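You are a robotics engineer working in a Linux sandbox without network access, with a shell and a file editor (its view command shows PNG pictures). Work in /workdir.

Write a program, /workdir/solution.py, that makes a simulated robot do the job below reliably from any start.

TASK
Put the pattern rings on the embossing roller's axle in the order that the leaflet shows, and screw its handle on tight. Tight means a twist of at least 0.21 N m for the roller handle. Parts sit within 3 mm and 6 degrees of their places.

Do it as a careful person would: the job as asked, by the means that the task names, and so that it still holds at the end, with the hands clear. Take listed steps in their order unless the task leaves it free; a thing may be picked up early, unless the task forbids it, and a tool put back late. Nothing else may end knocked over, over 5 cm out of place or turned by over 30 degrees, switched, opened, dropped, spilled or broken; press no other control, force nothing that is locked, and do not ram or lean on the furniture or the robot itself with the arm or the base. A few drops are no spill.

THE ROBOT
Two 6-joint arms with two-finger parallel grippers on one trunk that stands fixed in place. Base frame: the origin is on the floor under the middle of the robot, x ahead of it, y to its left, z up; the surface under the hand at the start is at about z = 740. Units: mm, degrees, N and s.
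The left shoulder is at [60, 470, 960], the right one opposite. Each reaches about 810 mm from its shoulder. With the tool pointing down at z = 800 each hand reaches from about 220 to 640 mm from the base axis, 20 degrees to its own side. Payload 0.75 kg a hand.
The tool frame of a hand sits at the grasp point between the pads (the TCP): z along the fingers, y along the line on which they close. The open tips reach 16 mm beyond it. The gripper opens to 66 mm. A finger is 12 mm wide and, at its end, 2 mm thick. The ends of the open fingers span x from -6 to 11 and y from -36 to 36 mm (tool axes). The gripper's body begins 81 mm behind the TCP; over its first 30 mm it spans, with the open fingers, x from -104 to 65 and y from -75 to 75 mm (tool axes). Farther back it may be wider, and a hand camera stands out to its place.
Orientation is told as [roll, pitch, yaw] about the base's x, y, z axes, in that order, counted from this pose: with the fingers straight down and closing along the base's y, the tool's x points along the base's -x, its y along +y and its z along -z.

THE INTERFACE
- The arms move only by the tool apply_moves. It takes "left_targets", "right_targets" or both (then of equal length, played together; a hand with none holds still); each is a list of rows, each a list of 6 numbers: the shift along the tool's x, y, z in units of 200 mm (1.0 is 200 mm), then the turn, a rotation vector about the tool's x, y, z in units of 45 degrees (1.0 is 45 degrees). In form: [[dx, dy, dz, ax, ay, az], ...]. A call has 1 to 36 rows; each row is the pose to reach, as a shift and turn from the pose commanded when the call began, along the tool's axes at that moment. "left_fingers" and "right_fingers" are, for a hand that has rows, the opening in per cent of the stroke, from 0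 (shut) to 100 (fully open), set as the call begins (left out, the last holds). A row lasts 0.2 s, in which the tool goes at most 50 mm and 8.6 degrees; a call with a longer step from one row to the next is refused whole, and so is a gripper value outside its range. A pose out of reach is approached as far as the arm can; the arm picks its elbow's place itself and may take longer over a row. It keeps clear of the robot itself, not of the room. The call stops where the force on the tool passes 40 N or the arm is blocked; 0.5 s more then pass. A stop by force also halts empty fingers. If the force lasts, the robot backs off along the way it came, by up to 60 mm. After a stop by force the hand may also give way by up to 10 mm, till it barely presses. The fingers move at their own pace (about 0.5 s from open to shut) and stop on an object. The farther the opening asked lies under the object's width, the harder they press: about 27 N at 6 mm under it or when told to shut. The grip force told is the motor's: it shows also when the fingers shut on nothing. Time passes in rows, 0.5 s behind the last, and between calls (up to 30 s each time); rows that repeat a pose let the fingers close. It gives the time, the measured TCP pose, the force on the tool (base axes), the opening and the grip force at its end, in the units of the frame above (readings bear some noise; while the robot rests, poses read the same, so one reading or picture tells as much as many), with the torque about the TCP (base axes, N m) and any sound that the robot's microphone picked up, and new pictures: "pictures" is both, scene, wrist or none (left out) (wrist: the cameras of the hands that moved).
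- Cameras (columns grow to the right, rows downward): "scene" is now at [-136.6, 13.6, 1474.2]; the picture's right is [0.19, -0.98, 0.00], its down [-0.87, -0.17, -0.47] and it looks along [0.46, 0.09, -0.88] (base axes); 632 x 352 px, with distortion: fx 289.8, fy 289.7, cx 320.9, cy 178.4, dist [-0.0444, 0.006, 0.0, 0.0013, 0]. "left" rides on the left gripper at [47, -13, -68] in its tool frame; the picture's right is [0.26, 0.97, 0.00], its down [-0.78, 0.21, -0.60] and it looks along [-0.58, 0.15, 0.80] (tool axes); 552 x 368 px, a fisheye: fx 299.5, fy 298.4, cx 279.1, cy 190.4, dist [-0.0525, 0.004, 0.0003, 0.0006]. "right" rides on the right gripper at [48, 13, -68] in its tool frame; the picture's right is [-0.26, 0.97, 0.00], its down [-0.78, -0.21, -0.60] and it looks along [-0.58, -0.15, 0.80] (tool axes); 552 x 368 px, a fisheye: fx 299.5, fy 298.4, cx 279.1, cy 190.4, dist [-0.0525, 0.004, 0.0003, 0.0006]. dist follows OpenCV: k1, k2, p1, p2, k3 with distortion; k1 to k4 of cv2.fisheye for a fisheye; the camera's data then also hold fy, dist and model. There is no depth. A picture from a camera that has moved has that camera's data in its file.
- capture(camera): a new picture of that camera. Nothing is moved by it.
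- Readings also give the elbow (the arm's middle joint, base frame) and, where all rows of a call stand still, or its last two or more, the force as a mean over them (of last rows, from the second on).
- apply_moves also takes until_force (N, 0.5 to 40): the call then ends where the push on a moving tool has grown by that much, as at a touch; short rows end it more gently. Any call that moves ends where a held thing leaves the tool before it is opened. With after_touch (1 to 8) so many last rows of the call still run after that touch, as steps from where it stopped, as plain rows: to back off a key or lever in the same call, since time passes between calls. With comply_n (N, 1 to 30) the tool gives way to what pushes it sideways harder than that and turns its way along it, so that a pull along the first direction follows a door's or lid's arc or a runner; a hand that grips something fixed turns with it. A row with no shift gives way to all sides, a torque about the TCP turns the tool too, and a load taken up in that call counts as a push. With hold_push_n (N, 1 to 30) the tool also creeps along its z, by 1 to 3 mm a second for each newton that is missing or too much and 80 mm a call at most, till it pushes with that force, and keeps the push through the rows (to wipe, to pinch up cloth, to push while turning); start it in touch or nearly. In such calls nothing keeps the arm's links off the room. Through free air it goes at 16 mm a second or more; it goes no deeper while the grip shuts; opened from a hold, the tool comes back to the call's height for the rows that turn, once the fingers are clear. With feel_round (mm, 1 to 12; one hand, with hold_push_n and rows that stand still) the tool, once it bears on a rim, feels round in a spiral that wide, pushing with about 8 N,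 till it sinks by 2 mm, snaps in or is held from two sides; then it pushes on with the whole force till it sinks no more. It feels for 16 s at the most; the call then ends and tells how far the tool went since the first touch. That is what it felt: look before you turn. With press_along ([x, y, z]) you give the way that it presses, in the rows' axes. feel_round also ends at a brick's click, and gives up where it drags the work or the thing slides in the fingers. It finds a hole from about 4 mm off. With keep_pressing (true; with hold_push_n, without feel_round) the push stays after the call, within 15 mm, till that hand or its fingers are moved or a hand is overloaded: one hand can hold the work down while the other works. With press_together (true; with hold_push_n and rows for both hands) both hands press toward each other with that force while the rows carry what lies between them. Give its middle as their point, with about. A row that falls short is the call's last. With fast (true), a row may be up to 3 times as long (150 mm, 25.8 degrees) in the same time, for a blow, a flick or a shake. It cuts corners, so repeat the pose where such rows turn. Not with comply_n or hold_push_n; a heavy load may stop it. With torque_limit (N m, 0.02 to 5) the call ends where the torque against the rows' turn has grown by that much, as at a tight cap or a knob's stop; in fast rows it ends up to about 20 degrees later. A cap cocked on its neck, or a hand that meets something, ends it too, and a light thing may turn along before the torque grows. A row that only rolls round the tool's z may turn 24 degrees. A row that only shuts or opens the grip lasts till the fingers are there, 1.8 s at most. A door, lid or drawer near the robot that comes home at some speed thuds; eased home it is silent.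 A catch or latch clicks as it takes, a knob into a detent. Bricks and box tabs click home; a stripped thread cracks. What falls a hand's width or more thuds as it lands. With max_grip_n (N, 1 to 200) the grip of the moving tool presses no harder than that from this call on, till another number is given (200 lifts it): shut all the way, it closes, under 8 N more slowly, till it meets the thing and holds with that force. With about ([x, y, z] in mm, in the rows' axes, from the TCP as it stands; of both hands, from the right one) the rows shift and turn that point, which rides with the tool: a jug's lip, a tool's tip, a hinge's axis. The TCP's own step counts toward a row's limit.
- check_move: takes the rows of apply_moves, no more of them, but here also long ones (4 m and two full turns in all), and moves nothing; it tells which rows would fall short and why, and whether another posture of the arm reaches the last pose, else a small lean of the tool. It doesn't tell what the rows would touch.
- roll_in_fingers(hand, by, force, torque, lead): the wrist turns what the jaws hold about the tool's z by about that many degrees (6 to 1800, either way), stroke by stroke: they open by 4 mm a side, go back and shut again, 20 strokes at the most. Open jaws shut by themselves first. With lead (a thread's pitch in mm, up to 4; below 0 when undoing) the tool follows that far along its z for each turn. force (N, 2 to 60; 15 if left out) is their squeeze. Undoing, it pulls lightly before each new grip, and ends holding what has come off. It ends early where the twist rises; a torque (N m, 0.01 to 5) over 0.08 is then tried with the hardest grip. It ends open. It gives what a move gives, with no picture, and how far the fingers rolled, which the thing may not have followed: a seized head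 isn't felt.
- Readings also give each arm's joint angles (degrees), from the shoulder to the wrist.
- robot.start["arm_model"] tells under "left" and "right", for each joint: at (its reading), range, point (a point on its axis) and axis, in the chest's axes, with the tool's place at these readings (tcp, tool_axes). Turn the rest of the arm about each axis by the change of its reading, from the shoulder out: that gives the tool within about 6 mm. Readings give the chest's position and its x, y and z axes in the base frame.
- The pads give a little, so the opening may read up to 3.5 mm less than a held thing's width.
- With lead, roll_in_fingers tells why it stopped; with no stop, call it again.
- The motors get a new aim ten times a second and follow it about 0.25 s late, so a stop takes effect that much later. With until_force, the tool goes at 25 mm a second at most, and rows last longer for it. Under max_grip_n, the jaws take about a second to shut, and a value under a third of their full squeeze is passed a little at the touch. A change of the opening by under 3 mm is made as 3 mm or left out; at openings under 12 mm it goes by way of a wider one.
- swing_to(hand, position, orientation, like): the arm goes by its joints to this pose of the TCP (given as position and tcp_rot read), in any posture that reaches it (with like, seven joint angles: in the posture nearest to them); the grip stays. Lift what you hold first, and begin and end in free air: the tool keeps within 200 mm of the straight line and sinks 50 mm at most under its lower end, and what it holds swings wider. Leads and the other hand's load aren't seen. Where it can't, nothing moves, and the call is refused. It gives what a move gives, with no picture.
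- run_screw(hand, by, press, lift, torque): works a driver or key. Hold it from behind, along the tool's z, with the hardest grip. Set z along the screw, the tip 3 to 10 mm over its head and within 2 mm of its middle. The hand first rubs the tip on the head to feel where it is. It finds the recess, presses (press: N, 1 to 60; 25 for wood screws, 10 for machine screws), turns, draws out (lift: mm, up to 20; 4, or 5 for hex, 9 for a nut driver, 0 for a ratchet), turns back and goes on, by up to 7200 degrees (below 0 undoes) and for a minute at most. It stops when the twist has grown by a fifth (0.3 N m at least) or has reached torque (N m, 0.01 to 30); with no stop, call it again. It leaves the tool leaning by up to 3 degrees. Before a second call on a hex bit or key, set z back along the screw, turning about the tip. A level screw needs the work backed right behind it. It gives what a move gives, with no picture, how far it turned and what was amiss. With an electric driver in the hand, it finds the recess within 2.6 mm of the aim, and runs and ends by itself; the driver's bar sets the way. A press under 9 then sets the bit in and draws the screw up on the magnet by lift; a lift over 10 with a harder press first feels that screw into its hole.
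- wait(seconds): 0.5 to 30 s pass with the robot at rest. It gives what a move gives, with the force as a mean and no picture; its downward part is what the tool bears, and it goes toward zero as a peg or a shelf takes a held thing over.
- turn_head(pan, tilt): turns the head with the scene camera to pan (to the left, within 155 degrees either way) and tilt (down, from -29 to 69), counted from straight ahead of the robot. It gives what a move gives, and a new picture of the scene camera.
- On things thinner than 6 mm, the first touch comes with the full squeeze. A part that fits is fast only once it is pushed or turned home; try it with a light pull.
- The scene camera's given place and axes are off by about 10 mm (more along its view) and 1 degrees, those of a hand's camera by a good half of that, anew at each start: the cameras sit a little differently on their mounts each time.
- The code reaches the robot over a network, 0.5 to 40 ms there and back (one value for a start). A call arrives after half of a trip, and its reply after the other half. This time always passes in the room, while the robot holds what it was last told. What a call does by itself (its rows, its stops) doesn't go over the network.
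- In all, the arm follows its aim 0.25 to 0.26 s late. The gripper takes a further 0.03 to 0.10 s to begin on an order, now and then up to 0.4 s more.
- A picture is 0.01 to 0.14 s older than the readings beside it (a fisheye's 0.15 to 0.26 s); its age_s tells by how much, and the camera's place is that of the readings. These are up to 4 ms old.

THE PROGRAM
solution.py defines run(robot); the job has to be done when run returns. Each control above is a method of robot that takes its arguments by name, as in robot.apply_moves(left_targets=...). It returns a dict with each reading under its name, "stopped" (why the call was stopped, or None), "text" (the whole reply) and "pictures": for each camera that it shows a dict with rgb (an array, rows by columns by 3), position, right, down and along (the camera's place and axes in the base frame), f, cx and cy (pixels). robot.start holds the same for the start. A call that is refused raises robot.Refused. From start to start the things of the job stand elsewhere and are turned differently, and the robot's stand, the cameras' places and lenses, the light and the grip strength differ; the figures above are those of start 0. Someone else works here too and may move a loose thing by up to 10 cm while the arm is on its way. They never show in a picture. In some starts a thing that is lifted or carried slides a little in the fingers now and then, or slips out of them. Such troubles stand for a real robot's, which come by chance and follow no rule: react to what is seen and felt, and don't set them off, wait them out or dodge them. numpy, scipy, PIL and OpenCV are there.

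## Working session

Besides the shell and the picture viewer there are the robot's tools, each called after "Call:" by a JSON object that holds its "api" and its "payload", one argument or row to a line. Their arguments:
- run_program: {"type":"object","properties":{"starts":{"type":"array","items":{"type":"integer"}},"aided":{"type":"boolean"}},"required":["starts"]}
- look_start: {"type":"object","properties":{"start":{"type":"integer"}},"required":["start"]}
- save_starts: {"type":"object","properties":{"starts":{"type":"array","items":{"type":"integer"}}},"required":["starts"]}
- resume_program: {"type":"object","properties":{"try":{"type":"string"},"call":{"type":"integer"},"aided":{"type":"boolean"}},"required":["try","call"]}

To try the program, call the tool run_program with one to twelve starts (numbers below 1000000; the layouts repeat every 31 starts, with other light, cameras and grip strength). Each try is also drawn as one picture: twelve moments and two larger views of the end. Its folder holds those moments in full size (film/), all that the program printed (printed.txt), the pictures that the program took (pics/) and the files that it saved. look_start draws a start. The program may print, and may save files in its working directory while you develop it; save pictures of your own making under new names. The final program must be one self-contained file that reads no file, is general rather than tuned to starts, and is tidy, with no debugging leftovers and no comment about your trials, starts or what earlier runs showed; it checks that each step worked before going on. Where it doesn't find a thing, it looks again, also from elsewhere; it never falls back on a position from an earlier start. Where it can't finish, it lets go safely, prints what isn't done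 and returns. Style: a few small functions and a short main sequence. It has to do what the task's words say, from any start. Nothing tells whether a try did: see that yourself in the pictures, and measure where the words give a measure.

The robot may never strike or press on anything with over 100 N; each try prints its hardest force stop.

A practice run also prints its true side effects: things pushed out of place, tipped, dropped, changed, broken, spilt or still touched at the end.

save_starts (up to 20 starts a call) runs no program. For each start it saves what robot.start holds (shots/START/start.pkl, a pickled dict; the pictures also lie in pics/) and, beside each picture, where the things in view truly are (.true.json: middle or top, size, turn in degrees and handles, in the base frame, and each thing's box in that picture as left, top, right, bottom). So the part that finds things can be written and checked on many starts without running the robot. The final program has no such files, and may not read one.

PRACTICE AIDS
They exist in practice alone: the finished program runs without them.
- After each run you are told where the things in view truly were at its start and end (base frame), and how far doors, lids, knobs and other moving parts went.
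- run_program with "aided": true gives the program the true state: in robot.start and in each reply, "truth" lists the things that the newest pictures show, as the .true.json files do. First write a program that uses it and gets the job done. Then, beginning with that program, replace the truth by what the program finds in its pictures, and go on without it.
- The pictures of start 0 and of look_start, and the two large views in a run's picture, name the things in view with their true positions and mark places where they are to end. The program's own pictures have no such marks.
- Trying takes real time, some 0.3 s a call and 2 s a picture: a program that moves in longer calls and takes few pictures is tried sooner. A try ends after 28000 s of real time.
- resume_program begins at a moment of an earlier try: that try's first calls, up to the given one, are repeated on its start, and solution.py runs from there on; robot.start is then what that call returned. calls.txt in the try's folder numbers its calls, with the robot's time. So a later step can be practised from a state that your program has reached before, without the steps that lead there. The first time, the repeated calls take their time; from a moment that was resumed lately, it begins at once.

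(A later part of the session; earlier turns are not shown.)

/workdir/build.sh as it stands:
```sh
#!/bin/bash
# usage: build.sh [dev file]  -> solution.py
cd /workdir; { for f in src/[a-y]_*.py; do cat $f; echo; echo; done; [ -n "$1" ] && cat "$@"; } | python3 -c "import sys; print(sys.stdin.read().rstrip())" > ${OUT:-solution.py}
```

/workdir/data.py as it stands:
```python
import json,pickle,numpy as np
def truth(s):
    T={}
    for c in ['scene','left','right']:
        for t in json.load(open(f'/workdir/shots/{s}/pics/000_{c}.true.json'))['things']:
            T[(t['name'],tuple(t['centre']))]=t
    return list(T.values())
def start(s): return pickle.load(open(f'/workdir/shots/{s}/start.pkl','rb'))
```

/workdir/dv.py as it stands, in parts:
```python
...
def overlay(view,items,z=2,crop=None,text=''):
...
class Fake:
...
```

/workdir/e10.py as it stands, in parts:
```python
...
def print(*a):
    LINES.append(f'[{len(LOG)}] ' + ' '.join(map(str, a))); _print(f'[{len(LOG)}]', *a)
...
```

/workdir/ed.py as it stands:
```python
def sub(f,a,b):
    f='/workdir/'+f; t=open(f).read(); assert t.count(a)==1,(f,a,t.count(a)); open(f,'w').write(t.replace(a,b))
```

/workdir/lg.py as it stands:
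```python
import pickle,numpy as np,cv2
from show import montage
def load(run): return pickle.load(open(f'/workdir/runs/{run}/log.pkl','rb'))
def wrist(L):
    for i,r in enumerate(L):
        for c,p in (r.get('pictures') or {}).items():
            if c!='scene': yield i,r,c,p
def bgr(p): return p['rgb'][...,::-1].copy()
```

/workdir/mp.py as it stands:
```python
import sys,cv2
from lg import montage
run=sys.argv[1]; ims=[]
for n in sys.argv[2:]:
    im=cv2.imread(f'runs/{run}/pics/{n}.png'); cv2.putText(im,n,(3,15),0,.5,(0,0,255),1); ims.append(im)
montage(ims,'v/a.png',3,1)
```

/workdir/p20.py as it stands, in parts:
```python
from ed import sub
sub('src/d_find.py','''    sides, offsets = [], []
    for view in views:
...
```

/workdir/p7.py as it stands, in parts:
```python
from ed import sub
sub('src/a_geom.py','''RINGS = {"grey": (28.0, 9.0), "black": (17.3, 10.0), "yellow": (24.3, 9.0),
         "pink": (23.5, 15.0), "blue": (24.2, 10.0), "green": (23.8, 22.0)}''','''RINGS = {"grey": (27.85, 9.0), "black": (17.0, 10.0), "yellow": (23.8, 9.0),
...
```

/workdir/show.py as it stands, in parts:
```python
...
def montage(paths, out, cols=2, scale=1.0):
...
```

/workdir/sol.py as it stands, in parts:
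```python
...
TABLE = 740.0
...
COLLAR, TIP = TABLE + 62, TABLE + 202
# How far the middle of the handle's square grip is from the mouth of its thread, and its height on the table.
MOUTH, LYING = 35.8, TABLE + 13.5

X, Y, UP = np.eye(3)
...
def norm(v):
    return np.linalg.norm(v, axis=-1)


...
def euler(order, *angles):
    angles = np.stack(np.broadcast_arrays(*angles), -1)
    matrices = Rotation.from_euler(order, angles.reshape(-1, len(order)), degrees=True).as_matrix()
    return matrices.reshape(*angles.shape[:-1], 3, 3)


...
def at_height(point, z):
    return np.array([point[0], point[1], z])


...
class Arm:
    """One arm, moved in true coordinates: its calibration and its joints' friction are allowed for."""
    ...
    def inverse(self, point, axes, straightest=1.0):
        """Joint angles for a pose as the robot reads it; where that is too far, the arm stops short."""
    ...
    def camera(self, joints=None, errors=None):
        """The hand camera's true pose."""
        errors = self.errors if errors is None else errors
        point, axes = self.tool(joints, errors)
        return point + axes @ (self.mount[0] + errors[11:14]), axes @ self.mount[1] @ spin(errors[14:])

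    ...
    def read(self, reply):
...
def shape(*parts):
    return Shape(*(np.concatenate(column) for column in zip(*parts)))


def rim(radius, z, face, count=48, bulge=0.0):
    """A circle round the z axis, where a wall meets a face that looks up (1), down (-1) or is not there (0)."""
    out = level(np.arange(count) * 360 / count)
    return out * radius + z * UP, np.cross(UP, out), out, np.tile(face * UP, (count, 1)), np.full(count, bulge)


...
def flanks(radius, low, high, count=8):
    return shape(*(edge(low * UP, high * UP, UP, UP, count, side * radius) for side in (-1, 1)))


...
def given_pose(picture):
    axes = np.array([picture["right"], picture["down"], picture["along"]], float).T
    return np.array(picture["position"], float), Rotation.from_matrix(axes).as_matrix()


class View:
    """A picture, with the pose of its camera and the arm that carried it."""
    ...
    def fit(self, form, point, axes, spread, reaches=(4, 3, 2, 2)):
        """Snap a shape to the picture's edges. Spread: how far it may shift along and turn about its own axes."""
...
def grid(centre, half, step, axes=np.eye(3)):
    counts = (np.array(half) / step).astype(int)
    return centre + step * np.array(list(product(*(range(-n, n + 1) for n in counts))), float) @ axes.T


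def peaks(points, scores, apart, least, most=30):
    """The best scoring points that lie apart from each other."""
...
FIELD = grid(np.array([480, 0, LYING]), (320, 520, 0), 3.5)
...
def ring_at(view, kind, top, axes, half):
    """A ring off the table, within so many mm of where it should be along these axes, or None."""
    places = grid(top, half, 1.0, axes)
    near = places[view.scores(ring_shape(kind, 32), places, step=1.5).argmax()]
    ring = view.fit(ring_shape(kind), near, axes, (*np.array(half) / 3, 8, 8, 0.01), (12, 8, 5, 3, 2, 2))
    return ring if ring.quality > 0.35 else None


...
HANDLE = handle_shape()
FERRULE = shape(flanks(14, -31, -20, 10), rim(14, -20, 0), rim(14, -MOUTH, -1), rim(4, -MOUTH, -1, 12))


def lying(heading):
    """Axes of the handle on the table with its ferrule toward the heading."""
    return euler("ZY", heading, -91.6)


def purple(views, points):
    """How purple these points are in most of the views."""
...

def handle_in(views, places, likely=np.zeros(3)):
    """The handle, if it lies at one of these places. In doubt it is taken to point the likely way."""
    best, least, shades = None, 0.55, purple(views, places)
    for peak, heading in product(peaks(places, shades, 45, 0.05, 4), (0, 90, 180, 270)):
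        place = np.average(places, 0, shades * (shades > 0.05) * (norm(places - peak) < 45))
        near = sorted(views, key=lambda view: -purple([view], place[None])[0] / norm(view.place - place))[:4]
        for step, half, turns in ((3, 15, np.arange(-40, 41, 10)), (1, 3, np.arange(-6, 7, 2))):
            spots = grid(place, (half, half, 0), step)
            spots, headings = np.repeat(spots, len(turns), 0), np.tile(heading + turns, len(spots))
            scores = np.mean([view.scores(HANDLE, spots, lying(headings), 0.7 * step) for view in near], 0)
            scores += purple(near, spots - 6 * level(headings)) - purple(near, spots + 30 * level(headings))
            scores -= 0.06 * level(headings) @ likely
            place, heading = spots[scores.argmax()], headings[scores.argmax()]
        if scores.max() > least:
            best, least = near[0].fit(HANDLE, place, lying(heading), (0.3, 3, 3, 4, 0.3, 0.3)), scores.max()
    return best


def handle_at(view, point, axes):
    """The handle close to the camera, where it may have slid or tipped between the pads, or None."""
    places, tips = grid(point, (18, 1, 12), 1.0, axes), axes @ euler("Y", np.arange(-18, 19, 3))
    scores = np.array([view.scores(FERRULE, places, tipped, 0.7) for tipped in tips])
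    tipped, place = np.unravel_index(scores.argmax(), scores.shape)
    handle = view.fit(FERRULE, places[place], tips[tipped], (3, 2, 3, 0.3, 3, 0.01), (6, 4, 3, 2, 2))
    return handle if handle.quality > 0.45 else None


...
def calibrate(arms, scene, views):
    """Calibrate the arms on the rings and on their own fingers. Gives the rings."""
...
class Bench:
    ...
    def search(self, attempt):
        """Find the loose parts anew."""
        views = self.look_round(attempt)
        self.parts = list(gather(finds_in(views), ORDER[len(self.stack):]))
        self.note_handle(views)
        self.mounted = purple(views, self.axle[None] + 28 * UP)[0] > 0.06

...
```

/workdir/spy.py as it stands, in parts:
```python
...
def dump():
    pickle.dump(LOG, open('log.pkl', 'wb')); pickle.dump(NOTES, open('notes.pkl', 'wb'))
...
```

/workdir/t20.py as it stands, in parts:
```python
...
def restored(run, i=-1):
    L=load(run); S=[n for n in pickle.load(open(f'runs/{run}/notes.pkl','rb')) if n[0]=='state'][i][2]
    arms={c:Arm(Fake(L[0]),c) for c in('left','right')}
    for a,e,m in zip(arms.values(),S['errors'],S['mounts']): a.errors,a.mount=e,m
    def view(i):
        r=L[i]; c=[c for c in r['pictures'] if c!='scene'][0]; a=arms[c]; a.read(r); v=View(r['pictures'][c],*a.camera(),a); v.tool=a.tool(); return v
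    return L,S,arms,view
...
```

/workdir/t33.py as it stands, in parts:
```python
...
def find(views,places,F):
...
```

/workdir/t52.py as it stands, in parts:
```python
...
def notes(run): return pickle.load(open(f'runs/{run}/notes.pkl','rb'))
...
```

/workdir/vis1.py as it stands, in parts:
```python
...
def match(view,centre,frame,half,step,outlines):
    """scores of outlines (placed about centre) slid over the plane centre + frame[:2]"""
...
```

```bash
cd /workdir && ls runs/040_start310021/pics | grep png | tr '\n' ' ' | cut -c1-3000; cat runs/040_start310021/pics/389_left.json; cat dv.py t23.py t20.py
```

```text
000_left.png 000_right.png 000_scene.png 006_scene.png 009_left.png 011_left.png 015_left.png 018_left.png 020_left.png 023_left.png 027_right.png 029_right.png 033_right.png 036_right.png 038_right.png 041_right.png 045_right.png 048_right.png 050_right.png 054_right.png 062_right.png 076_right.png 082_right.png 092_right.png 1054_left.png 1056_left.png 1059_left.png 105_right.png 1061_left.png 1063_left.png 1065_left.png 1068_right.png 1070_right.png 1073_right.png 1075_right.png 1077_right.png 1079_right.png 1085_left.png 1095_left.png 1098_left.png 1100_left.png 1103_left.png 111_right.png 1125_left.png 1127_left.png 1131_left.png 1133_left.png 1135_left.png 1137_left.png 1140_right.png 1142_right.png 1145_right.png 1147_right.png 1149_right.png 1151_right.png 1156_left.png 1168_left.png 1171_left.png 1173_left.png 1175_left.png 1197_left.png 1199_left.png 1202_left.png 1204_left.png 1207_left.png 1209_left.png 120_right.png 1213_right.png 1215_right.png 1218_right.png 1220_right.png 1222_right.png 1224_right.png 137_right.png 142_right.png 154_right.png 170_right.png 175_right.png 183_right.png 196_right.png 202_left.png 204_left.png 206_left.png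 209_left.png 217_left.png 229_left.png 235_right.png 244_right.png 253_right.png 259_left.png 269_left.png 279_left.png 285_left.png 292_left.png 301_left.png 307_right.png 314_right.png 326_right.png 332_left.png 343_left.png 352_left.png 358_left.png 380_left.png 389_left.png 393_left.png 395_left.png 398_left.png 526_left.png 528_left.png 532_left.png 534_left.png 536_left.png 538_left.png 542_right.png 544_right.png 548_right.png 550_right.png 552_right.png 554_right.png 560_left.png 569_left.png 572_left.png 574_left.png 577_left.png 696_left.png 698_left.png 702_left.png 704_left.png 706_left.png 708_left.png 711_right.png 713_right.png 716_right.png 718_right.png 720_right.png 722_right.png 728_left.png 734_left.png 739_left.png 748_left.png 751_left.png 754_left.png 756_left.png 867_left.png 869_left.png 872_left.png 874_left.png 876_left.png 878_left.png 881_right.png 883_right.png 886_right.png 888_right.png 891_right.png 893_right.png 898_left.png 907_left.png 910_left.png 913_left.png 916_left.png 
{"position": [346.4, 131.0, 989.2], "right": [0.7204, 0.6425, -0.2611], "down": [-0.2424, 0.586, 0.7732], "along": [0.6497, -0.4938, 0.5779], "f": 299.5, "cx": 279.1, "cy": 190.4, "fy": 298.4, "dist": [-0.0525, 0.004, 0.0003, 0.0006], "model": "fisheye", "age_s": 0.19}from sol import *
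from lg import load,wrist,bgr,montage
import data,time,sys,pickle
np.set_printoptions(precision=2,suppress=True,linewidth=200,legacy='1.25')
NAME={'guide':'grey','spacer':'black','fluted':'yellow','ribbed':'pink','beaded':'blue','quilted':'green'}
def true_rings(T): return [(k:=NAME[t['name'].split()[0]],np.r_[t['centre'][:2],TABLE+RINGS[k][1]]) for t in T if t['name'].endswith(' ring')]
def overlay(view,items,z=2,crop=None,text=''):
    im=cv2.resize(view.picture['rgb'][...,::-1],None,fx=z,fy=z,interpolation=cv2.INTER_CUBIC)
    for form,p,a in items:
        px,n,sh=view.outline(form,p[None],a)
        for u in px[0][sh[0]]: cv2.circle(im,tuple(((u+.5)*z).astype(int)),1,(0,0,255),-1)
    if crop is not None:
        c,w,h=crop; u=(view.pixels(c)*z).astype(int) if len(c)==3 else (np.array(c)*z).astype(int); B=1500
        im=cv2.copyMakeBorder(im,B,B,B,B,0)[u[1]+B-h:u[1]+B+h,u[0]+B-w:u[0]+B+w].copy()
    cv2.putText(im,text,(3,15),0,.45,(0,0,255),1)
    return im
class Fake:
    def __init__(s,start): s.start=start
def replay(run,sides=None,pick=None):
    L=load(run); rb=Fake(L[0]); arms={c:Arm(rb,c) for c in('left','right')}; views=[]
    for i,r,c,p in wrist(L):
        if i==0 or (pick is not None and i not in pick): continue
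        a=arms[c]; a.read(r)
        if a.mount is None:
            place,axes=given_pose(p); a.mount=(place-a.told[0])@a.told[1],a.told[1].T@axes
        v=View(p,*a.camera(),a); v.i=i; v.reply=r; views.append(v)
    sc=[r['pictures']['scene'] for r in L[1:] if 'scene' in (r.get('pictures') or {})][0]
    return L,[a for a in arms.values() if a.mount is not None],View(sc,*given_pose(sc)),views
def align(rings,T):
    """rigid 2-D map from truth to the program's frame"""
    R=true_rings(T); A=[];B=[]
    for r in rings:
        k,t=min(R,key=lambda x:norm(x[1]-r.point)+1000*(x[0]!=r.kind))
        if norm(t-r.point)<45: A.append(t);B.append(r.point)
    A,B=np.array(A),np.array(B); ca,cb=A.mean(0),B.mean(0); h=np.angle(np.sum(((B-cb)[:,:2]@[1,1j])*np.conj((A-ca)[:,:2]@[1,1j])),deg=True); Rz=euler('Z',h)
    f=lambda p:(np.array(p,float)-ca)@Rz.T+cb
    return f,h,norm(f(A)-B)
import os
def calibrated(run):
    L,arms,sc,views=replay(run); fn=f'v/cal2_{run}.pkl'
    if not os.path.exists(fn):
        rings,S=map_rings(arms,sc,views); pickle.dump(([a.errors for a in arms],[(r.kind,r.point) for r in rings]),open(fn,'wb'))
    E,R=pickle.load(open(fn,'rb')); rings=[Thing(*r) for r in R]
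    for a,e in zip(arms,E): a.errors=e
    for v in views: v.place,v.axes=v.arm.camera(v.joints)
    f,h,e=align(rings,L[0]['truth']); T={t['name']:t for t in L[0]['truth']}
    return L,arms,sc,views,rings,f,h,T
def commands(L,side):
    """tracked command (joints) and reading per call of this arm"""
    arm=Arm(Fake(L[0]),side); cp=None; out=[]
    for i,r in enumerate(L[1:],1):
        name,kw=r['call']
        if name=='swing_to' and kw['hand']==side: cp,cR=np.array(kw['position']),euler('xyz',*kw['orientation'])@DOWNWARD
        elif name=='apply_moves' and side+'_targets' in kw and cp is not None:
            t=np.array(kw[side+'_targets'][-1]); cp=cp+cR@t[:3]*200; cR=cR@spin(t[3:]*45)
        else: continue
        arm.read(r)
        if r['stopped']: cp,cR=arm.told
        out.append((i,arm.inverse(cp,cR),arm.joints.copy(),r))
    return out
from t20 import *
def bench_of(run,i=0):
    L,S,arms,view=restored(run,i); b=Bench(Fake(L[0])); b.arms=list(arms.values()); b.axle,b.leaflet=S['axle'],S['leaflet']; b.parts=[Thing(*p) for p in S['parts']]
    return L,S,arms,view,b
if __name__=='__main__':
    for run,side,n,calls in (('024_start24','right',6,(268,269,271,322,329)),('024_start12','left',10,(331,430,437))):
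        L,S,arms,view,b=bench_of(run); b.stack=ORDER[:n]; b.parts=[]; a=arms[side]
        for i in calls:
            a.read(L[i]); C,R=balls_of(a,a.joints,a.width); P=b.posts(None); p,ax=a.tool()
            g=np.hypot((norm(C[:,None,:2]-P[:,:2])-P[:,2]).clip(0),(C[:,2:]-P[:,3]).clip(0))-R[:,None]
            o=np.argsort(g.ravel())[:3]
            print(run,i,p-b.axle,round(bearing(ax[:,2])),round(np.degrees(np.arccos(-ax[2,2]))),a.width,[(((C[k//len(P)]-p)@ax).round().tolist(),k%len(P),g.ravel()[k].round(1)) for k in o])
    L,S,arms,view,b=bench_of('024_start24'); ims=[]
    def box(h,top):
        parts=[]
        for f,o in zip(level(np.arange(4)*90),level(np.arange(4)*90+90)):
            c=h*(f+o); parts+=[edge(c,c+top*UP,f,o,10),edge(c+top*UP,c+top*UP-2*h*o,f,UP,10),edge(c,c-2*h*o,f,f,10)]
        return shape(*parts)
    for i in [i for i,r,c,p in wrist(L) if i in(268,) or 95<i<125][:3]+[268]:
        v=view(i); ims.append(overlay(v,[(box(30,46),at_height(b.axle,TABLE),np.eye(3))],1.4,None,str(i)))
    montage(ims,'v/a.png',2,1)
from dv import *
def restored(run, i=-1):
    L=load(run); S=[n for n in pickle.load(open(f'runs/{run}/notes.pkl','rb')) if n[0]=='state'][i][2]
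    arms={c:Arm(Fake(L[0]),c) for c in('left','right')}
    for a,e,m in zip(arms.values(),S['errors'],S['mounts']): a.errors,a.mount=e,m
    def view(i):
        r=L[i]; c=[c for c in r['pictures'] if c!='scene'][0]; a=arms[c]; a.read(r); v=View(r['pictures'][c],*a.camera(),a); v.tool=a.tool(); return v
    return L,S,arms,view
if __name__=='__main__':
    L,S,arms,view=restored('018_start6'); ims=[]
    for i in (12,23,31):
        v=view(i); p,a=v.tool; hp,ha=p+a@S['held'][0],a@S['held'][1]
        F=shape(HANDLE,rim(4,-MOUTH,0,16),rim(14,-18,0,36))
        m=v.fit(F,hp,ha,(3,3,3,3,3,1),(12,8,5,3,2,2)); print((m.point-hp)@a, spin_of(m.axes@ha.T)@a, m.quality)
        ims.append(overlay(v,[(F,m.point,m.axes),(flanks(4,-11,-1,10),S['tips']['right'],np.eye(3))],2.6,((270,135),260,360)))
    montage(ims,'v/a.png',3,1)
```

View /workdir/runs/040_start310021/film.png

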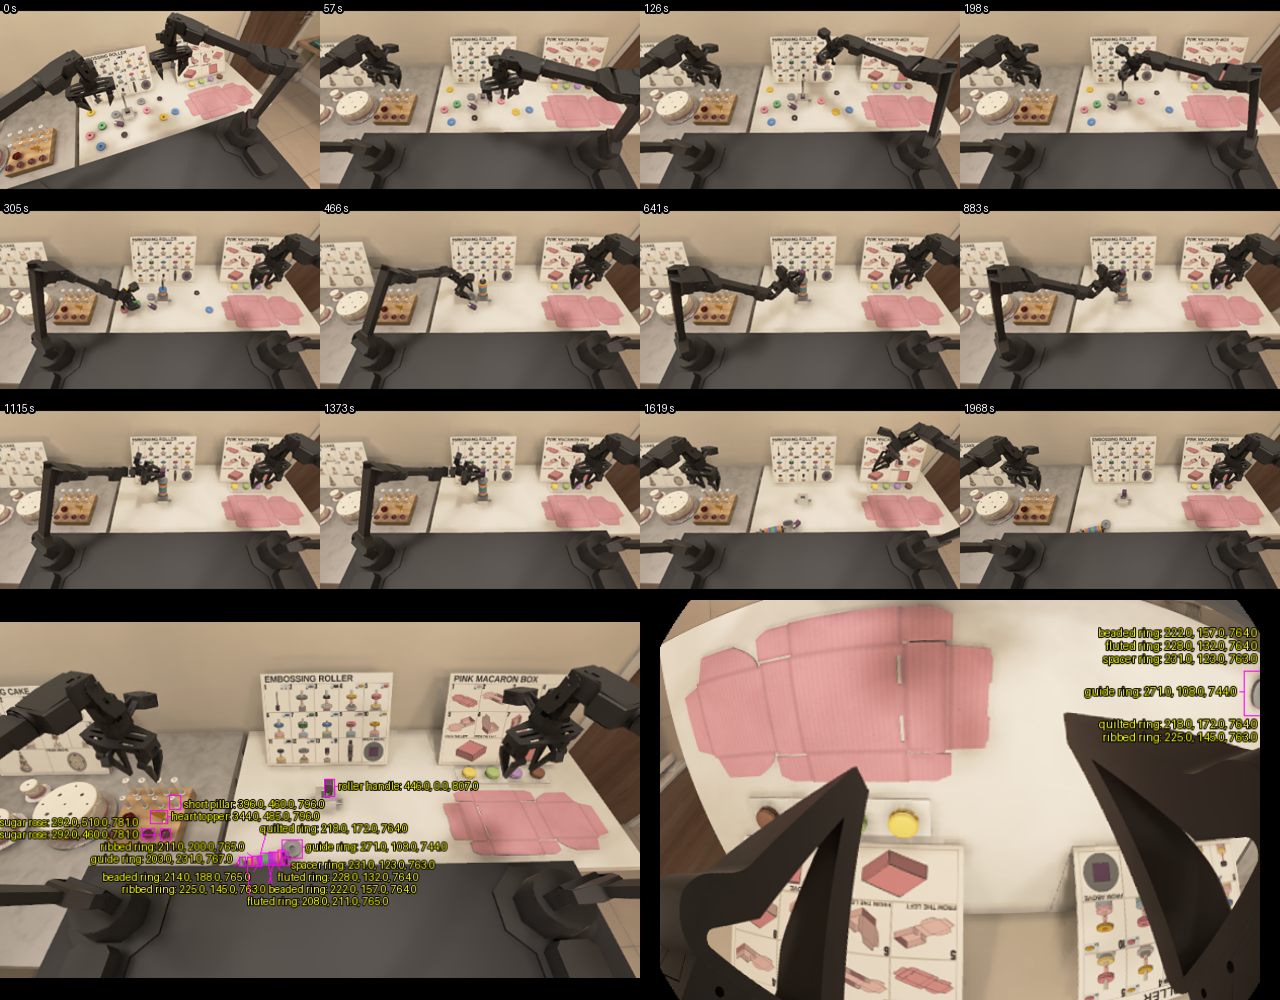

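```bash
cd /workdir && python3 mp.py 040_start310021 910_left 913_left 916_left 1054_left 1056_left 1059_left 1065_left 1070_right 1085_left; sed -n '916,1056p' runs/040_start310021/calls.txt | awk '{printf "%s:%s ", $1,$2}'
```

```text
916:1439.2 917:1440.9 918:1441.8 919:1442.7 920:1443.6 921:1444.5 922:1445.5 923:1446.4 924:1448.1 925:1449.0 926:1449.9 927:1450.8 928:1451.7 929:1453.7 930:1454.6 931:1455.5 932:1456.4 933:1457.3 934:1458.2 935:1460.2 936:1461.1 937:1462.0 938:1462.9 939:1463.8 940:1464.7 941:1465.6 942:1467.6 943:1468.5 944:1469.4 945:1470.3 946:1471.2 947:1472.2 948:1473.1 949:1474.8 950:1475.7 951:1476.6 952:1477.5 953:1478.5 954:1479.4 955:1480.3 956:1482.2 957:1483.1 958:1484.0 959:1485.0 960:1485.9 961:1486.8 962:1487.7 963:1489.4 964:1490.3 965:1491.3 966:1492.2 967:1493.1 968:1494.0 969:1495.9 970:1496.9 971:1498.2 972:1499.7 973:1501.7 974:1503.8 975:1503.8 976:1505.5 977:1507.8 978:1509.4 979:1512.1 980:1512.1 981:1513.2 982:1515.5 983:1517.7 984:1519.4 985:1520.3 986:1521.4 987:1522.1 988:1523.0 989:1525.2 990:1527.9 991:1528.6 992:1529.5 993:1530.3 994:1535.2 995:1535.9 996:1539.0 997:1539.8 998:1543.3 999:1547.0 1000:1547.7 1001:1550.5 1002:1551.2 1003:1554.3 1004:1555.0 1005:1559.3 1006:1560.1 1007:1562.8 1008:1567.7 1009:1568.4 1010:1571.6 1011:1572.3 1012:1575.8 1013:1579.6 1014:1580.3 1015:1583.1 1016:1583.8 1017:1587.0 1018:1587.7 1019:1592.0 1020:1592.7 1021:1619.0 1022:1621.7 1023:1625.0 1024:1627.1 1025:1627.9 1026:1629.7 1027:1631.2 1028:1632.1 1029:1633.5 1030:1634.7 1031:1636.8 1032:1638.5 1033:1640.6 1034:1642.7 1035:1643.4 1036:1647.2 1037:1649.9 1038:1650.6 1039:1655.5 1040:1656.3 1041:1659.0 1042:1659.9 1043:1660.6 1044:1663.8 1045:1664.8 1046:1665.7 1047:1666.6 1048:1667.5 1049:1669.4 1050:1672.2 1051:1673.1 1052:1677.6 1053:1678.7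 1054:1680.0 1055:1682.8 1056:1684.8 
```

View /workdir/v/a.png

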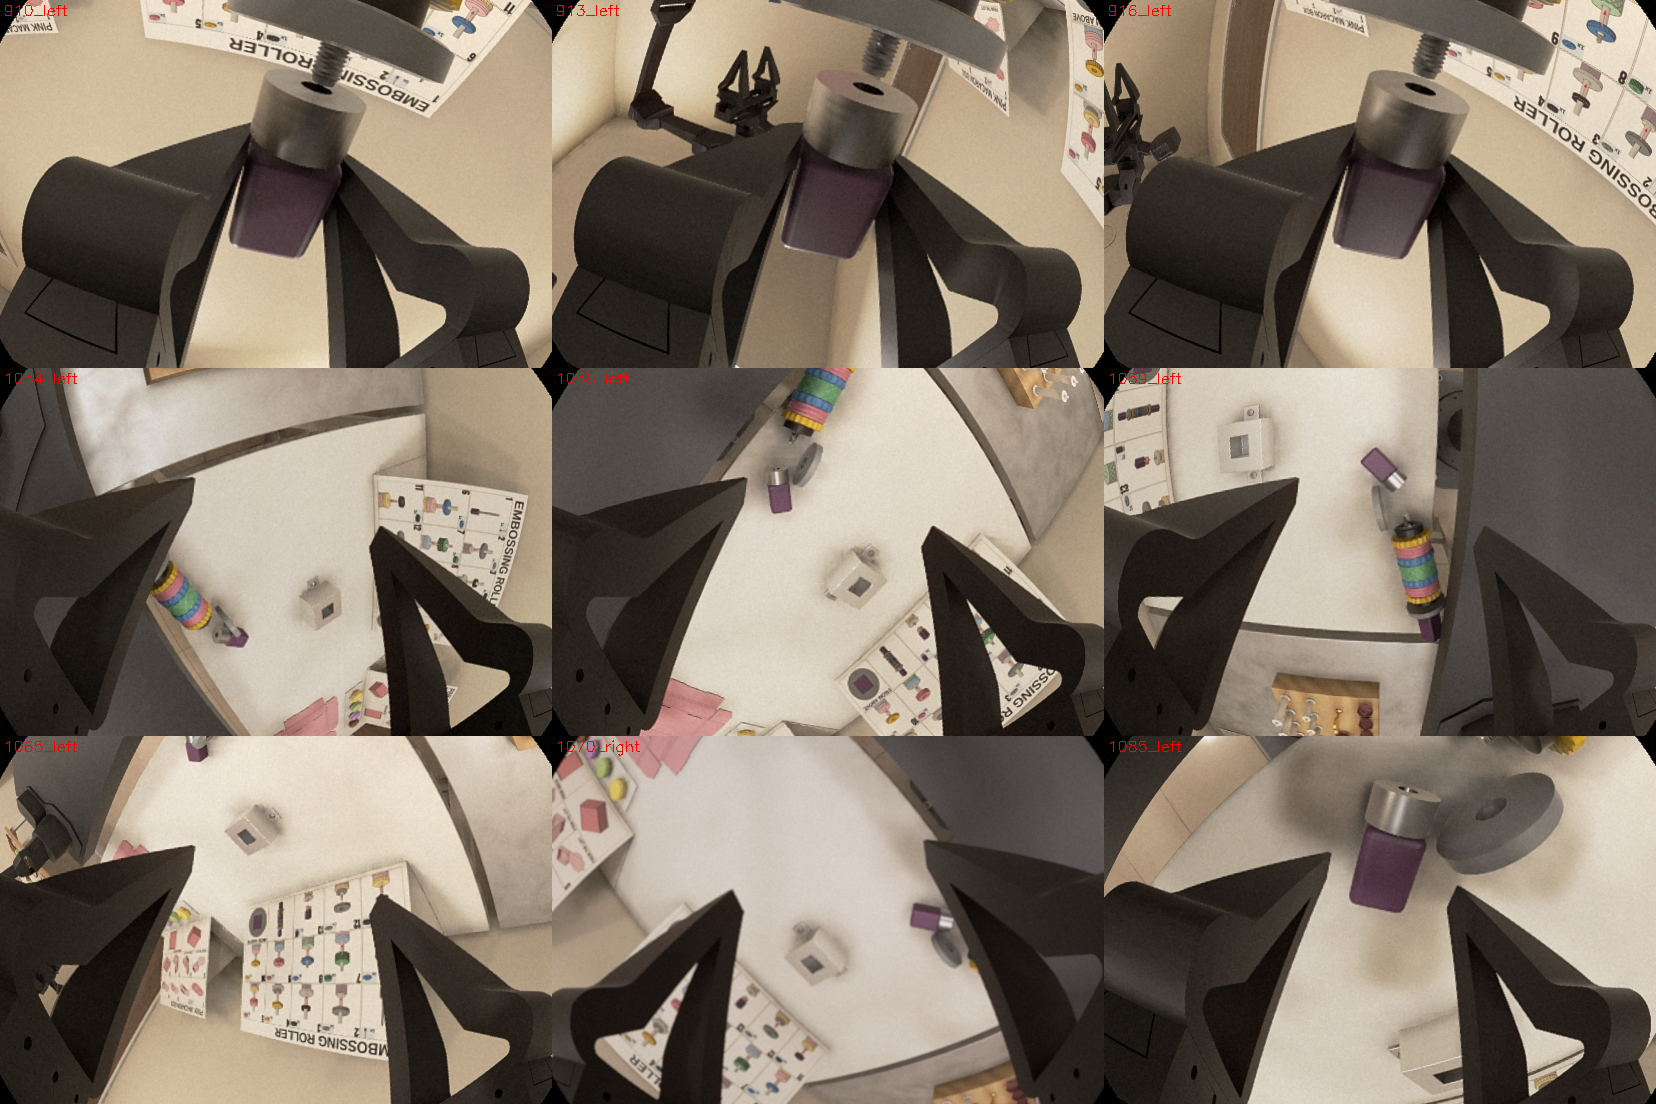

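```bash
cd /workdir && OUT=sol.py ./build.sh && cat > t61.py <<'EOF'
from t20 import *
import glob,re
for d in sorted(glob.glob('runs/03[689]_*')+glob.glob('runs/041_*')):
    run=d[5:]
    N=pickle.load(open(d+'/notes.pkl','rb')); lines=N[0][1]
    m=[re.match(r'\[(\d+)-(\d+)\]',l).groups() for l in lines if "dab ('handle" in l]
    if not m: continue
    a,b=map(int,m[-1])
    L,S,arms,view=restored(run,-1)
    pics=[i for i in range(a-14,a) if L[i].get('pictures')][-3:]
    V=[view(i) for i in pics]; arm=V[0].arm; tip=S['tips'][arm.side]
    top=at_height(tip,930); dz=[]
    for v in V:
        r=ring_at(v,'grey',top,np.eye(3),(0.5,0.5,6)); dz.append((round(r.point[2]-930,1),round(r.quality,2)) if r else None)
    h=[n for n in N if n[0]=='handle' and n[1]==pics[-1]][0]; f,p,ax=h[5][0]
    here,tool=V[-1].tool; mouth=(p-MOUTH*ax[:,2]-here)@tool
    zs=[]
    for i in range(a,b):
        arm.read(L[i]); p,t=arm.tool(); z=(p+t@mouth)[2]-TIP
        if len(L[i]['call'][1][arm.side+'_targets'])>4: zs.append((round(z,1),round(L[i][arm.side+'_wrist_force'][2])))
    print(run,arm.side,dz,zs)
EOF
python3 t61.py
```

```text
036_start126 left [(0.6, 0.43), (-0.1, 0.59), (0.5, 0.53)] [(-7.1, 4)]
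036_start75 left [None, (0.4, 0.42), (0.3, 0.47)] [(-7.0, 5)]
036_start76 left [None, (0.8, 0.37), None] [(-6.4, 4)]
036_start77 right [(0.4, 0.44), (0.4, 0.4), (1.1, 0.38)] [(0.8, 6), (-6.6, 5)]
036_start78 right [None, (3.5, 0.53), (3.7, 0.48)] [(-6.5, 4)]
036_start79 right [None, None, None] [(-7.5, 5)]
036_start80 right [(-0.0, 0.4), (-0.2, 0.5), None] [(0.1, 6), (-7.3, 3)]
036_start81 right [(1.0, 0.4), (-0.7, 0.52), (0.5, 0.53)] [(-7.1, 3)]
036_start82 left [None, None, None] [(-7.2, 4)]
036_start83 left [(2.1, 0.36), (1.3, 0.46), (2.5, 0.52)] [(-5.3, 2)]
036_start84 right [None, None, (-0.8, 0.35)] [(0.3, 6), (0.4, 6), (0.5, 6), (-7.2, 3)]
036_start98 right [None, None, None] [(-8.5, 3)]
038_start116 right [(-0.6, 0.52), (-0.5, 0.53), (-0.4, 0.48)] [(-0.4, 8), (-7.5, 2)]
038_start117 right [(1.5, 0.41), (1.0, 0.54), (0.7, 0.58)] [(-0.0, 9), (-7.5, 5)]
038_start120 right [(0.4, 0.42), (0.5, 0.52), (0.5, 0.42)] [(-6.7, 5)]
038_start157 left [(1.4, 0.46), (1.4, 0.43), (2.4, 0.5)] [(-6.2, 4)]
038_start87 right [None, None, None] [(-7.1, 5)]
038_start88 right [None, (0.4, 0.48), (-0.2, 0.54)] [(0.3, 7), (-7.1, 3)]
038_start90 right [None, None, None] [(-6.6, 4)]
038_start91 right [(-1.3, 0.35), (-1.1, 0.59), (-0.9, 0.59)] [(-0.6, 8), (-8.0, 4)]
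038_start92 right [None, (-1.2, 0.4), None] [(-0.1, 6), (-7.4, 3)]
038_start94 right [None, (-0.0, 0.42), None] [(-7.5, 4)]
038_start96 left [None, None, None] [(-6.2, 6)]
038_start97 right [(1.0, 0.4), (1.5, 0.52), (1.3, 0.55)] [(-0.1, 7), (-7.2, 6)]
039_start191 right [(-2.0, 0.52), None, (-1.1, 0.42)] [(-7.8, 4)]
039_start192 right [(-1.4, 0.41), (-0.6, 0.59), (-1.5, 0.54)] [(-1.4, 7), (-8.5, 4)]
039_start193 right [None, None, None] [(-6.0, 5)]
039_start194 right [(2.1, 0.47), (-0.1, 0.47), (1.6, 0.37)] [(-7.0, 4)]
039_start195 right [(0.8, 0.35), None, None] [(-6.0, 5)]
039_start196 right [(3.4, 0.43), (2.6, 0.48), (-1.1, 0.37)] [(-6.1, 2)]
039_start197 left [(0.4, 0.39), None, None] [(-6.1, 5)]
039_start198 left [(-0.8, 0.6), (3.6, 0.48), (3.6, 0.43)] [(-6.7, 4)]
039_start199 left [(3.5, 0.46), (3.2, 0.51), (3.9, 0.37)] [(-7.2, 5)]
039_start200 left [(2.3, 0.49), (1.5, 0.43), (1.3, 0.54)] [(-6.9, 4)]
039_start201 right [None, (0.7, 0.53), (-0.1, 0.46)] [(-7.1, 3)]
039_start202 right [(2.5, 0.42), (1.3, 0.58), (2.5, 0.46)] [(0.8, 8), (-6.5, 5)]
041_start310017 right [(0.8, 0.51), (-0.4, 0.59), (0.3, 0.55)] [(-1.1, 8), (-8.1, 3)]
041_start310021 left [(2.9, 0.59), (2.1, 0.61), (2.8, 0.52)] [(-5.4, 5)]
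```

```bash
cd /workdir && cat runs/040_start310017/printed.txt; ls runs/040_start310017/pics | grep png | sort -n | tr '\n' ' ' | sed 's/.png//g' | cut -c1-2600; echo; python3 - <<'EOF'
import glob,pickle,re,collections
c=collections.Counter()
for d in sorted(glob.glob('runs/03[4-9]_*')+glob.glob('runs/041_*')):
    try: N=pickle.load(open(d+'/notes.pkl','rb'))
    except Exception: continue
    for l in N[0][1]:
        if 'axle_in' in l: c[(re.search(r'axle_in \((\d)',l).group(1),'None' in l)]+=1
print(c)
EOF
```

```text
Trying again: the right hand was stopped: stopped in row 3 (right hand): the held thing left the tool; the commanded pose is now the measured one
Trying again: the handle part is not where it was
Trying again: no handle part shows on the table
Trying again: no handle part shows on the table
Trying again: no handle part shows on the table
Trying again: no handle part shows on the table
Trying again: no handle part shows on the table
Trying again: no handle part shows on the table
Trying again: no handle part shows on the table
Not done, as too many attempts failed: 0 rings are not on, and the handle is not tight.
000_left 000_right 000_scene 006_scene 009_left 011_left 016_left 018_left 021_left 024_left 028_right 030_right 035_right 037_right 040_right 043_right 047_right 050_right 052_right 056_right 075_left 077_left 081_left 083_left 086_left 088_left 093_right 096_right 099_right 102_right 104_right 106_right 109_right 111_right 113_right 118_right 126_right 138_right 144_right 151_right 167_right 173_right 183_right 195_right 201_right 210_right 225_right 231_right 240_right 252_right 257_right 265_right 275_right 280_right 290_right 302_right 308_right 316_right 327_right 332_right 341_right 349_right 354_right 363_right 371_right 376_right 383_right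 390_right 397_left 421_right 433_left 435_left 438_left 440_left 442_left 444_left 449_right 451_right 454_right 456_right 458_right 460_right 471_left 473_left 476_left 478_left 480_left 482_left 486_right 488_right 491_right 493_right 495_right 497_right 508_left 510_left 513_left 515_left 517_left 519_left 523_right 525_right 528_right 530_right 532_right 534_right 546_left 548_left 551_left 553_left 555_left 557_left 562_right 564_right 567_right 569_right 571_right 573_right 584_left 586_left 589_left 591_left 593_left 595_left 598_right 600_right 604_right 606_right 608_right 610_right 620_left 622_left 626_left 628_left 630_left 632_left 635_right 637_right 640_right 642_right 644_right 646_right 658_left 660_left 663_left 665_left 667_left 669_left 673_right 675_right 678_right 681_right 683_right 685_right 
Traceback (most recent call last):
  File "<stdin>", line 6, in <module>
IndexError: list index out of range
```

Call:
{"api": "save_starts", "payload": {
  "starts": [310017,310021]
}}

```text
shots/310017: start.pkl, pics/000_scene.true.json, pics/000_right.true.json, pics/000_left.true.json
shots/310021: start.pkl, pics/000_scene.true.json, pics/000_right.true.json, pics/000_left.true.json
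```

```bash
cd /workdir && python3 mp.py 040_start310017 390_right 397_left 421_right 433_left 435_left 438_left 449_right 451_right 454_right; python3 - <<'EOF'
import glob,pickle,re,collections
c=collections.Counter()
for d in sorted(glob.glob('runs/03[4689]_*')+glob.glob('runs/041_*')):
    try: N=pickle.load(open(d+'/notes.pkl','rb')); N[0][1]
    except Exception: continue
    for l in N[0][1]:
        if 'axle_in' in l: c[(re.search(r'axle_in \((\d)',l).group(1),'None' in l)]+=1
print(c)
EOF
```

```text
Counter({('1', False): 547, ('3', False): 144})
```

View /workdir/v/a.png

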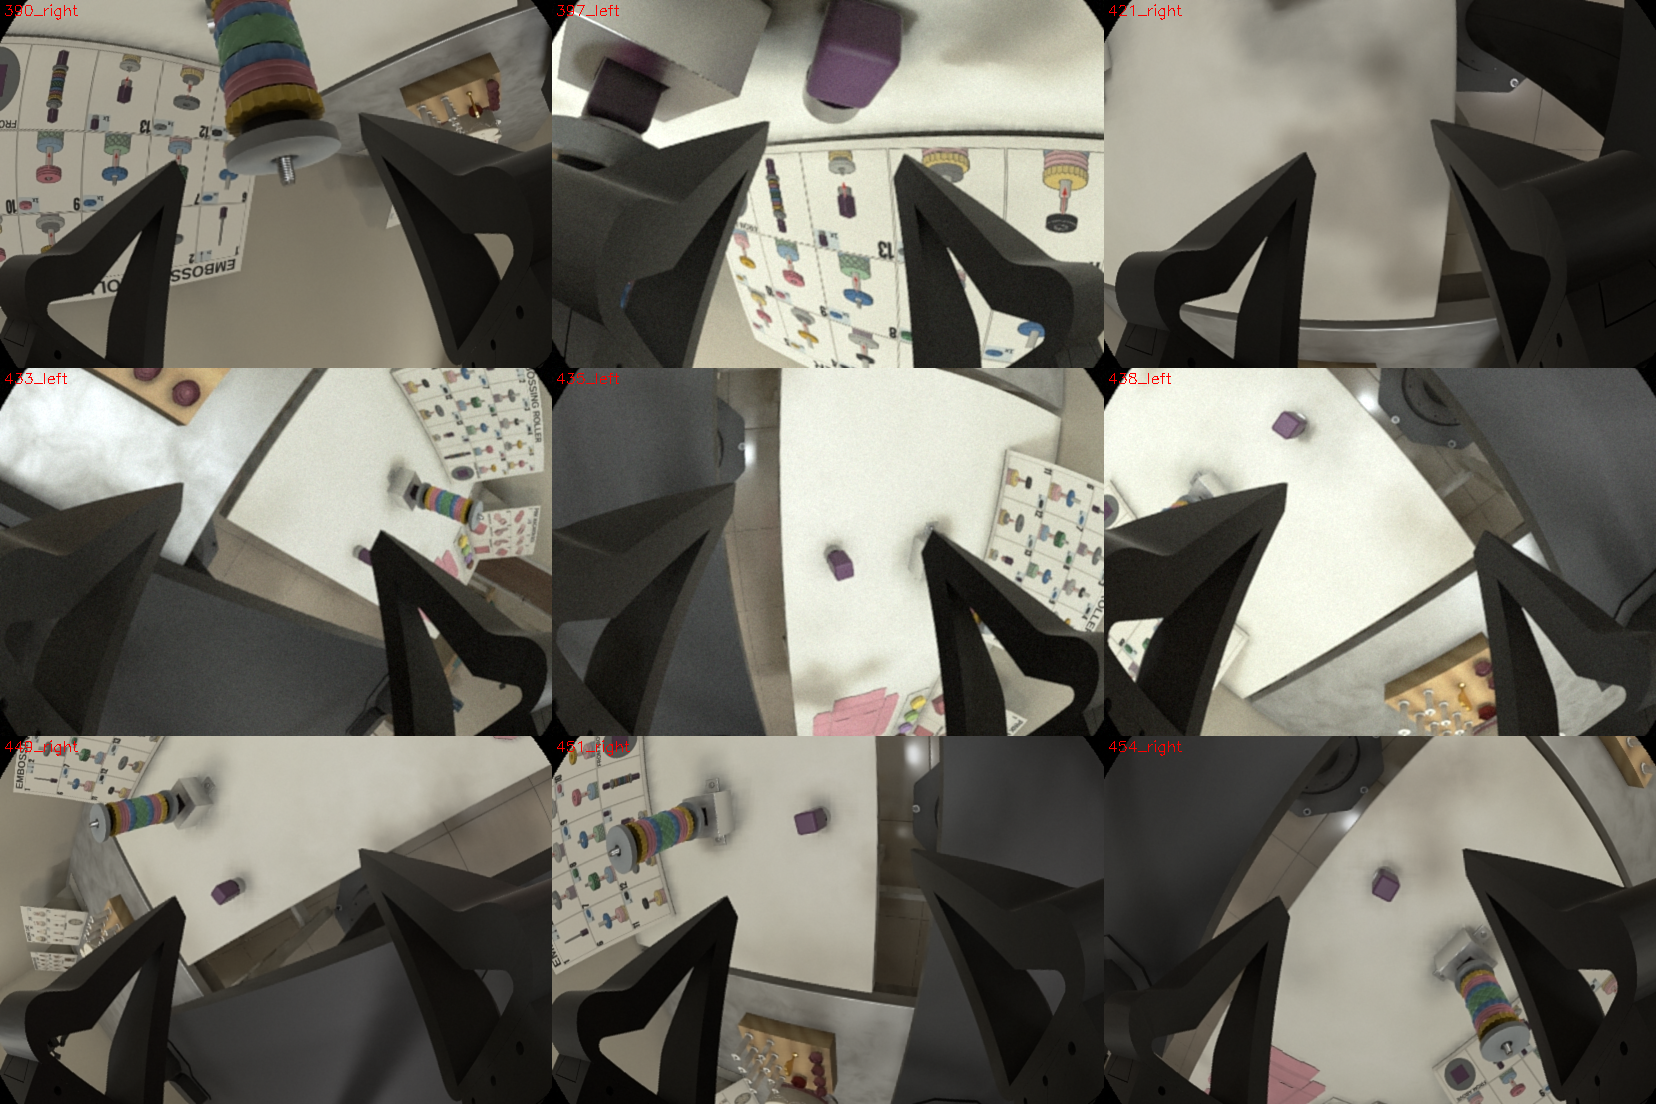

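```bash
cd /workdir && cp -r src src_old4 && cat ed.py && python3 - <<'EOF'
from ed import sub
sub('src/d_find.py','''FERRULE = shape(flanks(14, -31, -20, 10), rim(14, -20, 0), rim(14, -MOUTH, -1), rim(4, -MOUTH, -1, 12))


def lying(heading):
    """Axes of the handle on the table with its ferrule toward the heading."""
    return euler("ZY", heading, -91.6)
''','''FERRULE = shape(flanks(14, -31, -20, 10), rim(14, -20, 0), rim(14, -MOUTH, -1), rim(4, -MOUTH, -1, 12))
# The handle lies or stands on either end: the height of its middle, its tilt, and headings to search from.
RESTS = (LYING, -91.6, (0, 90, 180, 270)), (TABLE + MOUTH, 0, (0,)), (TABLE + BUTT, 180, (0,))
''')
s=open('src/d_find.py').read()
a=s.index('def handle_in('); b=s.index('def handle_at(')
s=s[:a]+'''def handle_near(views, place, heading, tilt, likely):
    """The best score of the handle's outline near a pose on the table, and the handle as it fits there."""
    views = sorted(views, key=lambda view: -purple([view], place[None])[0] / norm(view.place - place))[:4]
    for step, half, turns in ((3, 15, np.arange(-40, 41, 10)), (1, 3, np.arange(-6, 7, 2))):
        spots = grid(place, (half, half, 0), step)
        spots, headings = np.repeat(spots, len(turns), 0), np.tile(heading + turns, len(spots))
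        axes = euler("ZY", headings, tilt)
        scores = np.mean([view.scores(HANDLE, spots, axes, 0.7 * step) for view in views], 0)
        scores += purple(views, spots + 6 * axes[..., 2]) - purple(views, spots - 30 * axes[..., 2])
        best = np.argmax(scores := scores + 0.06 * axes[..., 2] @ likely)
        place, heading, vertical = spots[best], headings[best], abs(axes[best, 2])
    return scores[best], views[0].fit(HANDLE, place, axes[best], (*3 - 2.7 * vertical, *0.3 + 3.7 * vertical))


def handle_in(views, places, likely=np.zeros(3)):
    """The handle, if it rests at one of these places. In doubt it is taken to point the likely way."""
    found = [(0.55, None)]
    for height, tilt, headings in RESTS:
        places = places * (1, 1, 0) + height * UP
        shades = purple(views, places)
        for peak, heading in product(peaks(places, shades, 45, 0.05, 4), headings):
            place = np.average(places, 0, shades * (shades > 0.05) * (norm(places - peak) < 45))
            found.append(handle_near(views, place, heading, tilt, likely))
    return max(found, key=lambda find: find[0])[1]


'''+s[b:]
open('src/d_find.py','w').write(s)
sub('src/a_geom.py','''# How far the middle of the handle's square grip is from the mouth of its thread, and its height on the table.
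MOUTH, LYING = 35.8, TABLE + 13.5
''','''# How far the middle of the handle's square grip is from its threaded and its blunt end, and its height as it lies.
MOUTH, BUTT, LYING = 35.8, 18.0, TABLE + 13.5
''')
EOF
grep -n "lying(" src/*.py; python3 --version
cat > t62.py <<'EOF'
from dv import *
import json,glob,cv2,os
def pic(run,name):
    p=json.load(open(f'runs/{run}/pics/{name}.json')); p['rgb']=cv2.imread(f'runs/{run}/pics/{name}.png')[...,::-1].copy(); return p
def rebuilt(run):
    start=pickle.load(open(f'shots/{run.split("start")[1]}/start.pkl','rb')); arms={c:Arm(Fake(start),c) for c in('left','right')}
    for c,a in arms.items():
        place,axes=given_pose(start['pictures'][c]); a.mount=(place-a.told[0])@a.told[1],a.told[1].T@axes
    names=sorted((os.path.basename(f)[:-4] for f in glob.glob(f'runs/{run}/pics/*.png')),key=lambda n:int(n.split('_')[0]))
    def view(name,bent=1):
        a=arms[name.split('_')[1]]; p=pic(run,name); place,axes=given_pose(p); t=axes@a.mount[1].T; a.bent=bent
        a.joints=a.inverse(place-t@a.mount[0],t); return View(p,*a.camera(),a)
    fn=f'v/re_{run}.pkl'
    if not os.path.exists(fn):
        sc=pic(run,names[3]); calibrate(list(arms.values()),View(sc,*given_pose(sc)),[view(n) for n in names[4:16]]); pickle.dump([a.errors for a in arms.values()],open(fn,'wb'))
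    for a,e in zip(arms.values(),pickle.load(open(fn,'rb'))): a.errors=e
    return start,arms,names,view
def scored(views,places,likely=np.zeros(3)):
    out=[]
    for height, tilt, headings in RESTS:
        places = places * (1, 1, 0) + height * UP; shades = purple(views, places); f=[(0,None)]
        for peak, heading in product(peaks(places, shades, 45, 0.05, 4), headings):
            place = np.average(places, 0, shades * (shades > 0.05) * (norm(places - peak) < 45))
            f.append(handle_near(views, place, heading, tilt, likely))
        out.append(max(f,key=lambda x:x[0]))
    return out
if __name__=='__main__':
    start,arms,names,view=rebuilt('040_start310017'); k=names.index('433_left'); ims=[]
    for j in range(3):
        V=[view(n) for n in names[k+12*j:k+12*j+12]]; t=time.time(); o=scored(V,FIELD); print([(round(s,2),m and m.point) for s,m in o],time.time()-t)
        m=max(o,key=lambda x:x[0])[1]
        ims+=[overlay(V[i],[(HANDLE,m.point,m.axes)],4,(m.point,160,160)) for i in (1,2,6,7,8)]
    montage(ims,'v/a.png',5,1)
EOF
OUT=sol.py ./build.sh; python3 t62.py
```

```text
def sub(f,a,b):
    f='/workdir/'+f; t=open(f).read(); assert t.count(a)==1,(f,a,t.count(a)); open(f,'w').write(t.replace(a,b))
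Python 3.13.15
[(0.46, array([323.05, -75.66, 753.47])), (0.86, array([318.31, -75.58, 775.79])), (0.61, array([316.34, -75.56, 758.  ]))] 21.55322027206421
[(0.43, array([323.76, -80.01, 753.51])), (0.87, array([317.82, -75.11, 775.79])), (0.59, array([317.63, -75.63, 757.97]))] 19.178767442703247
[(0.42, array([322.35, -79.88, 753.49])), (0.79, array([319.09, -75.88, 775.77])), (0.58, array([317.  , -74.49, 758.01]))] 19.701302766799927
```

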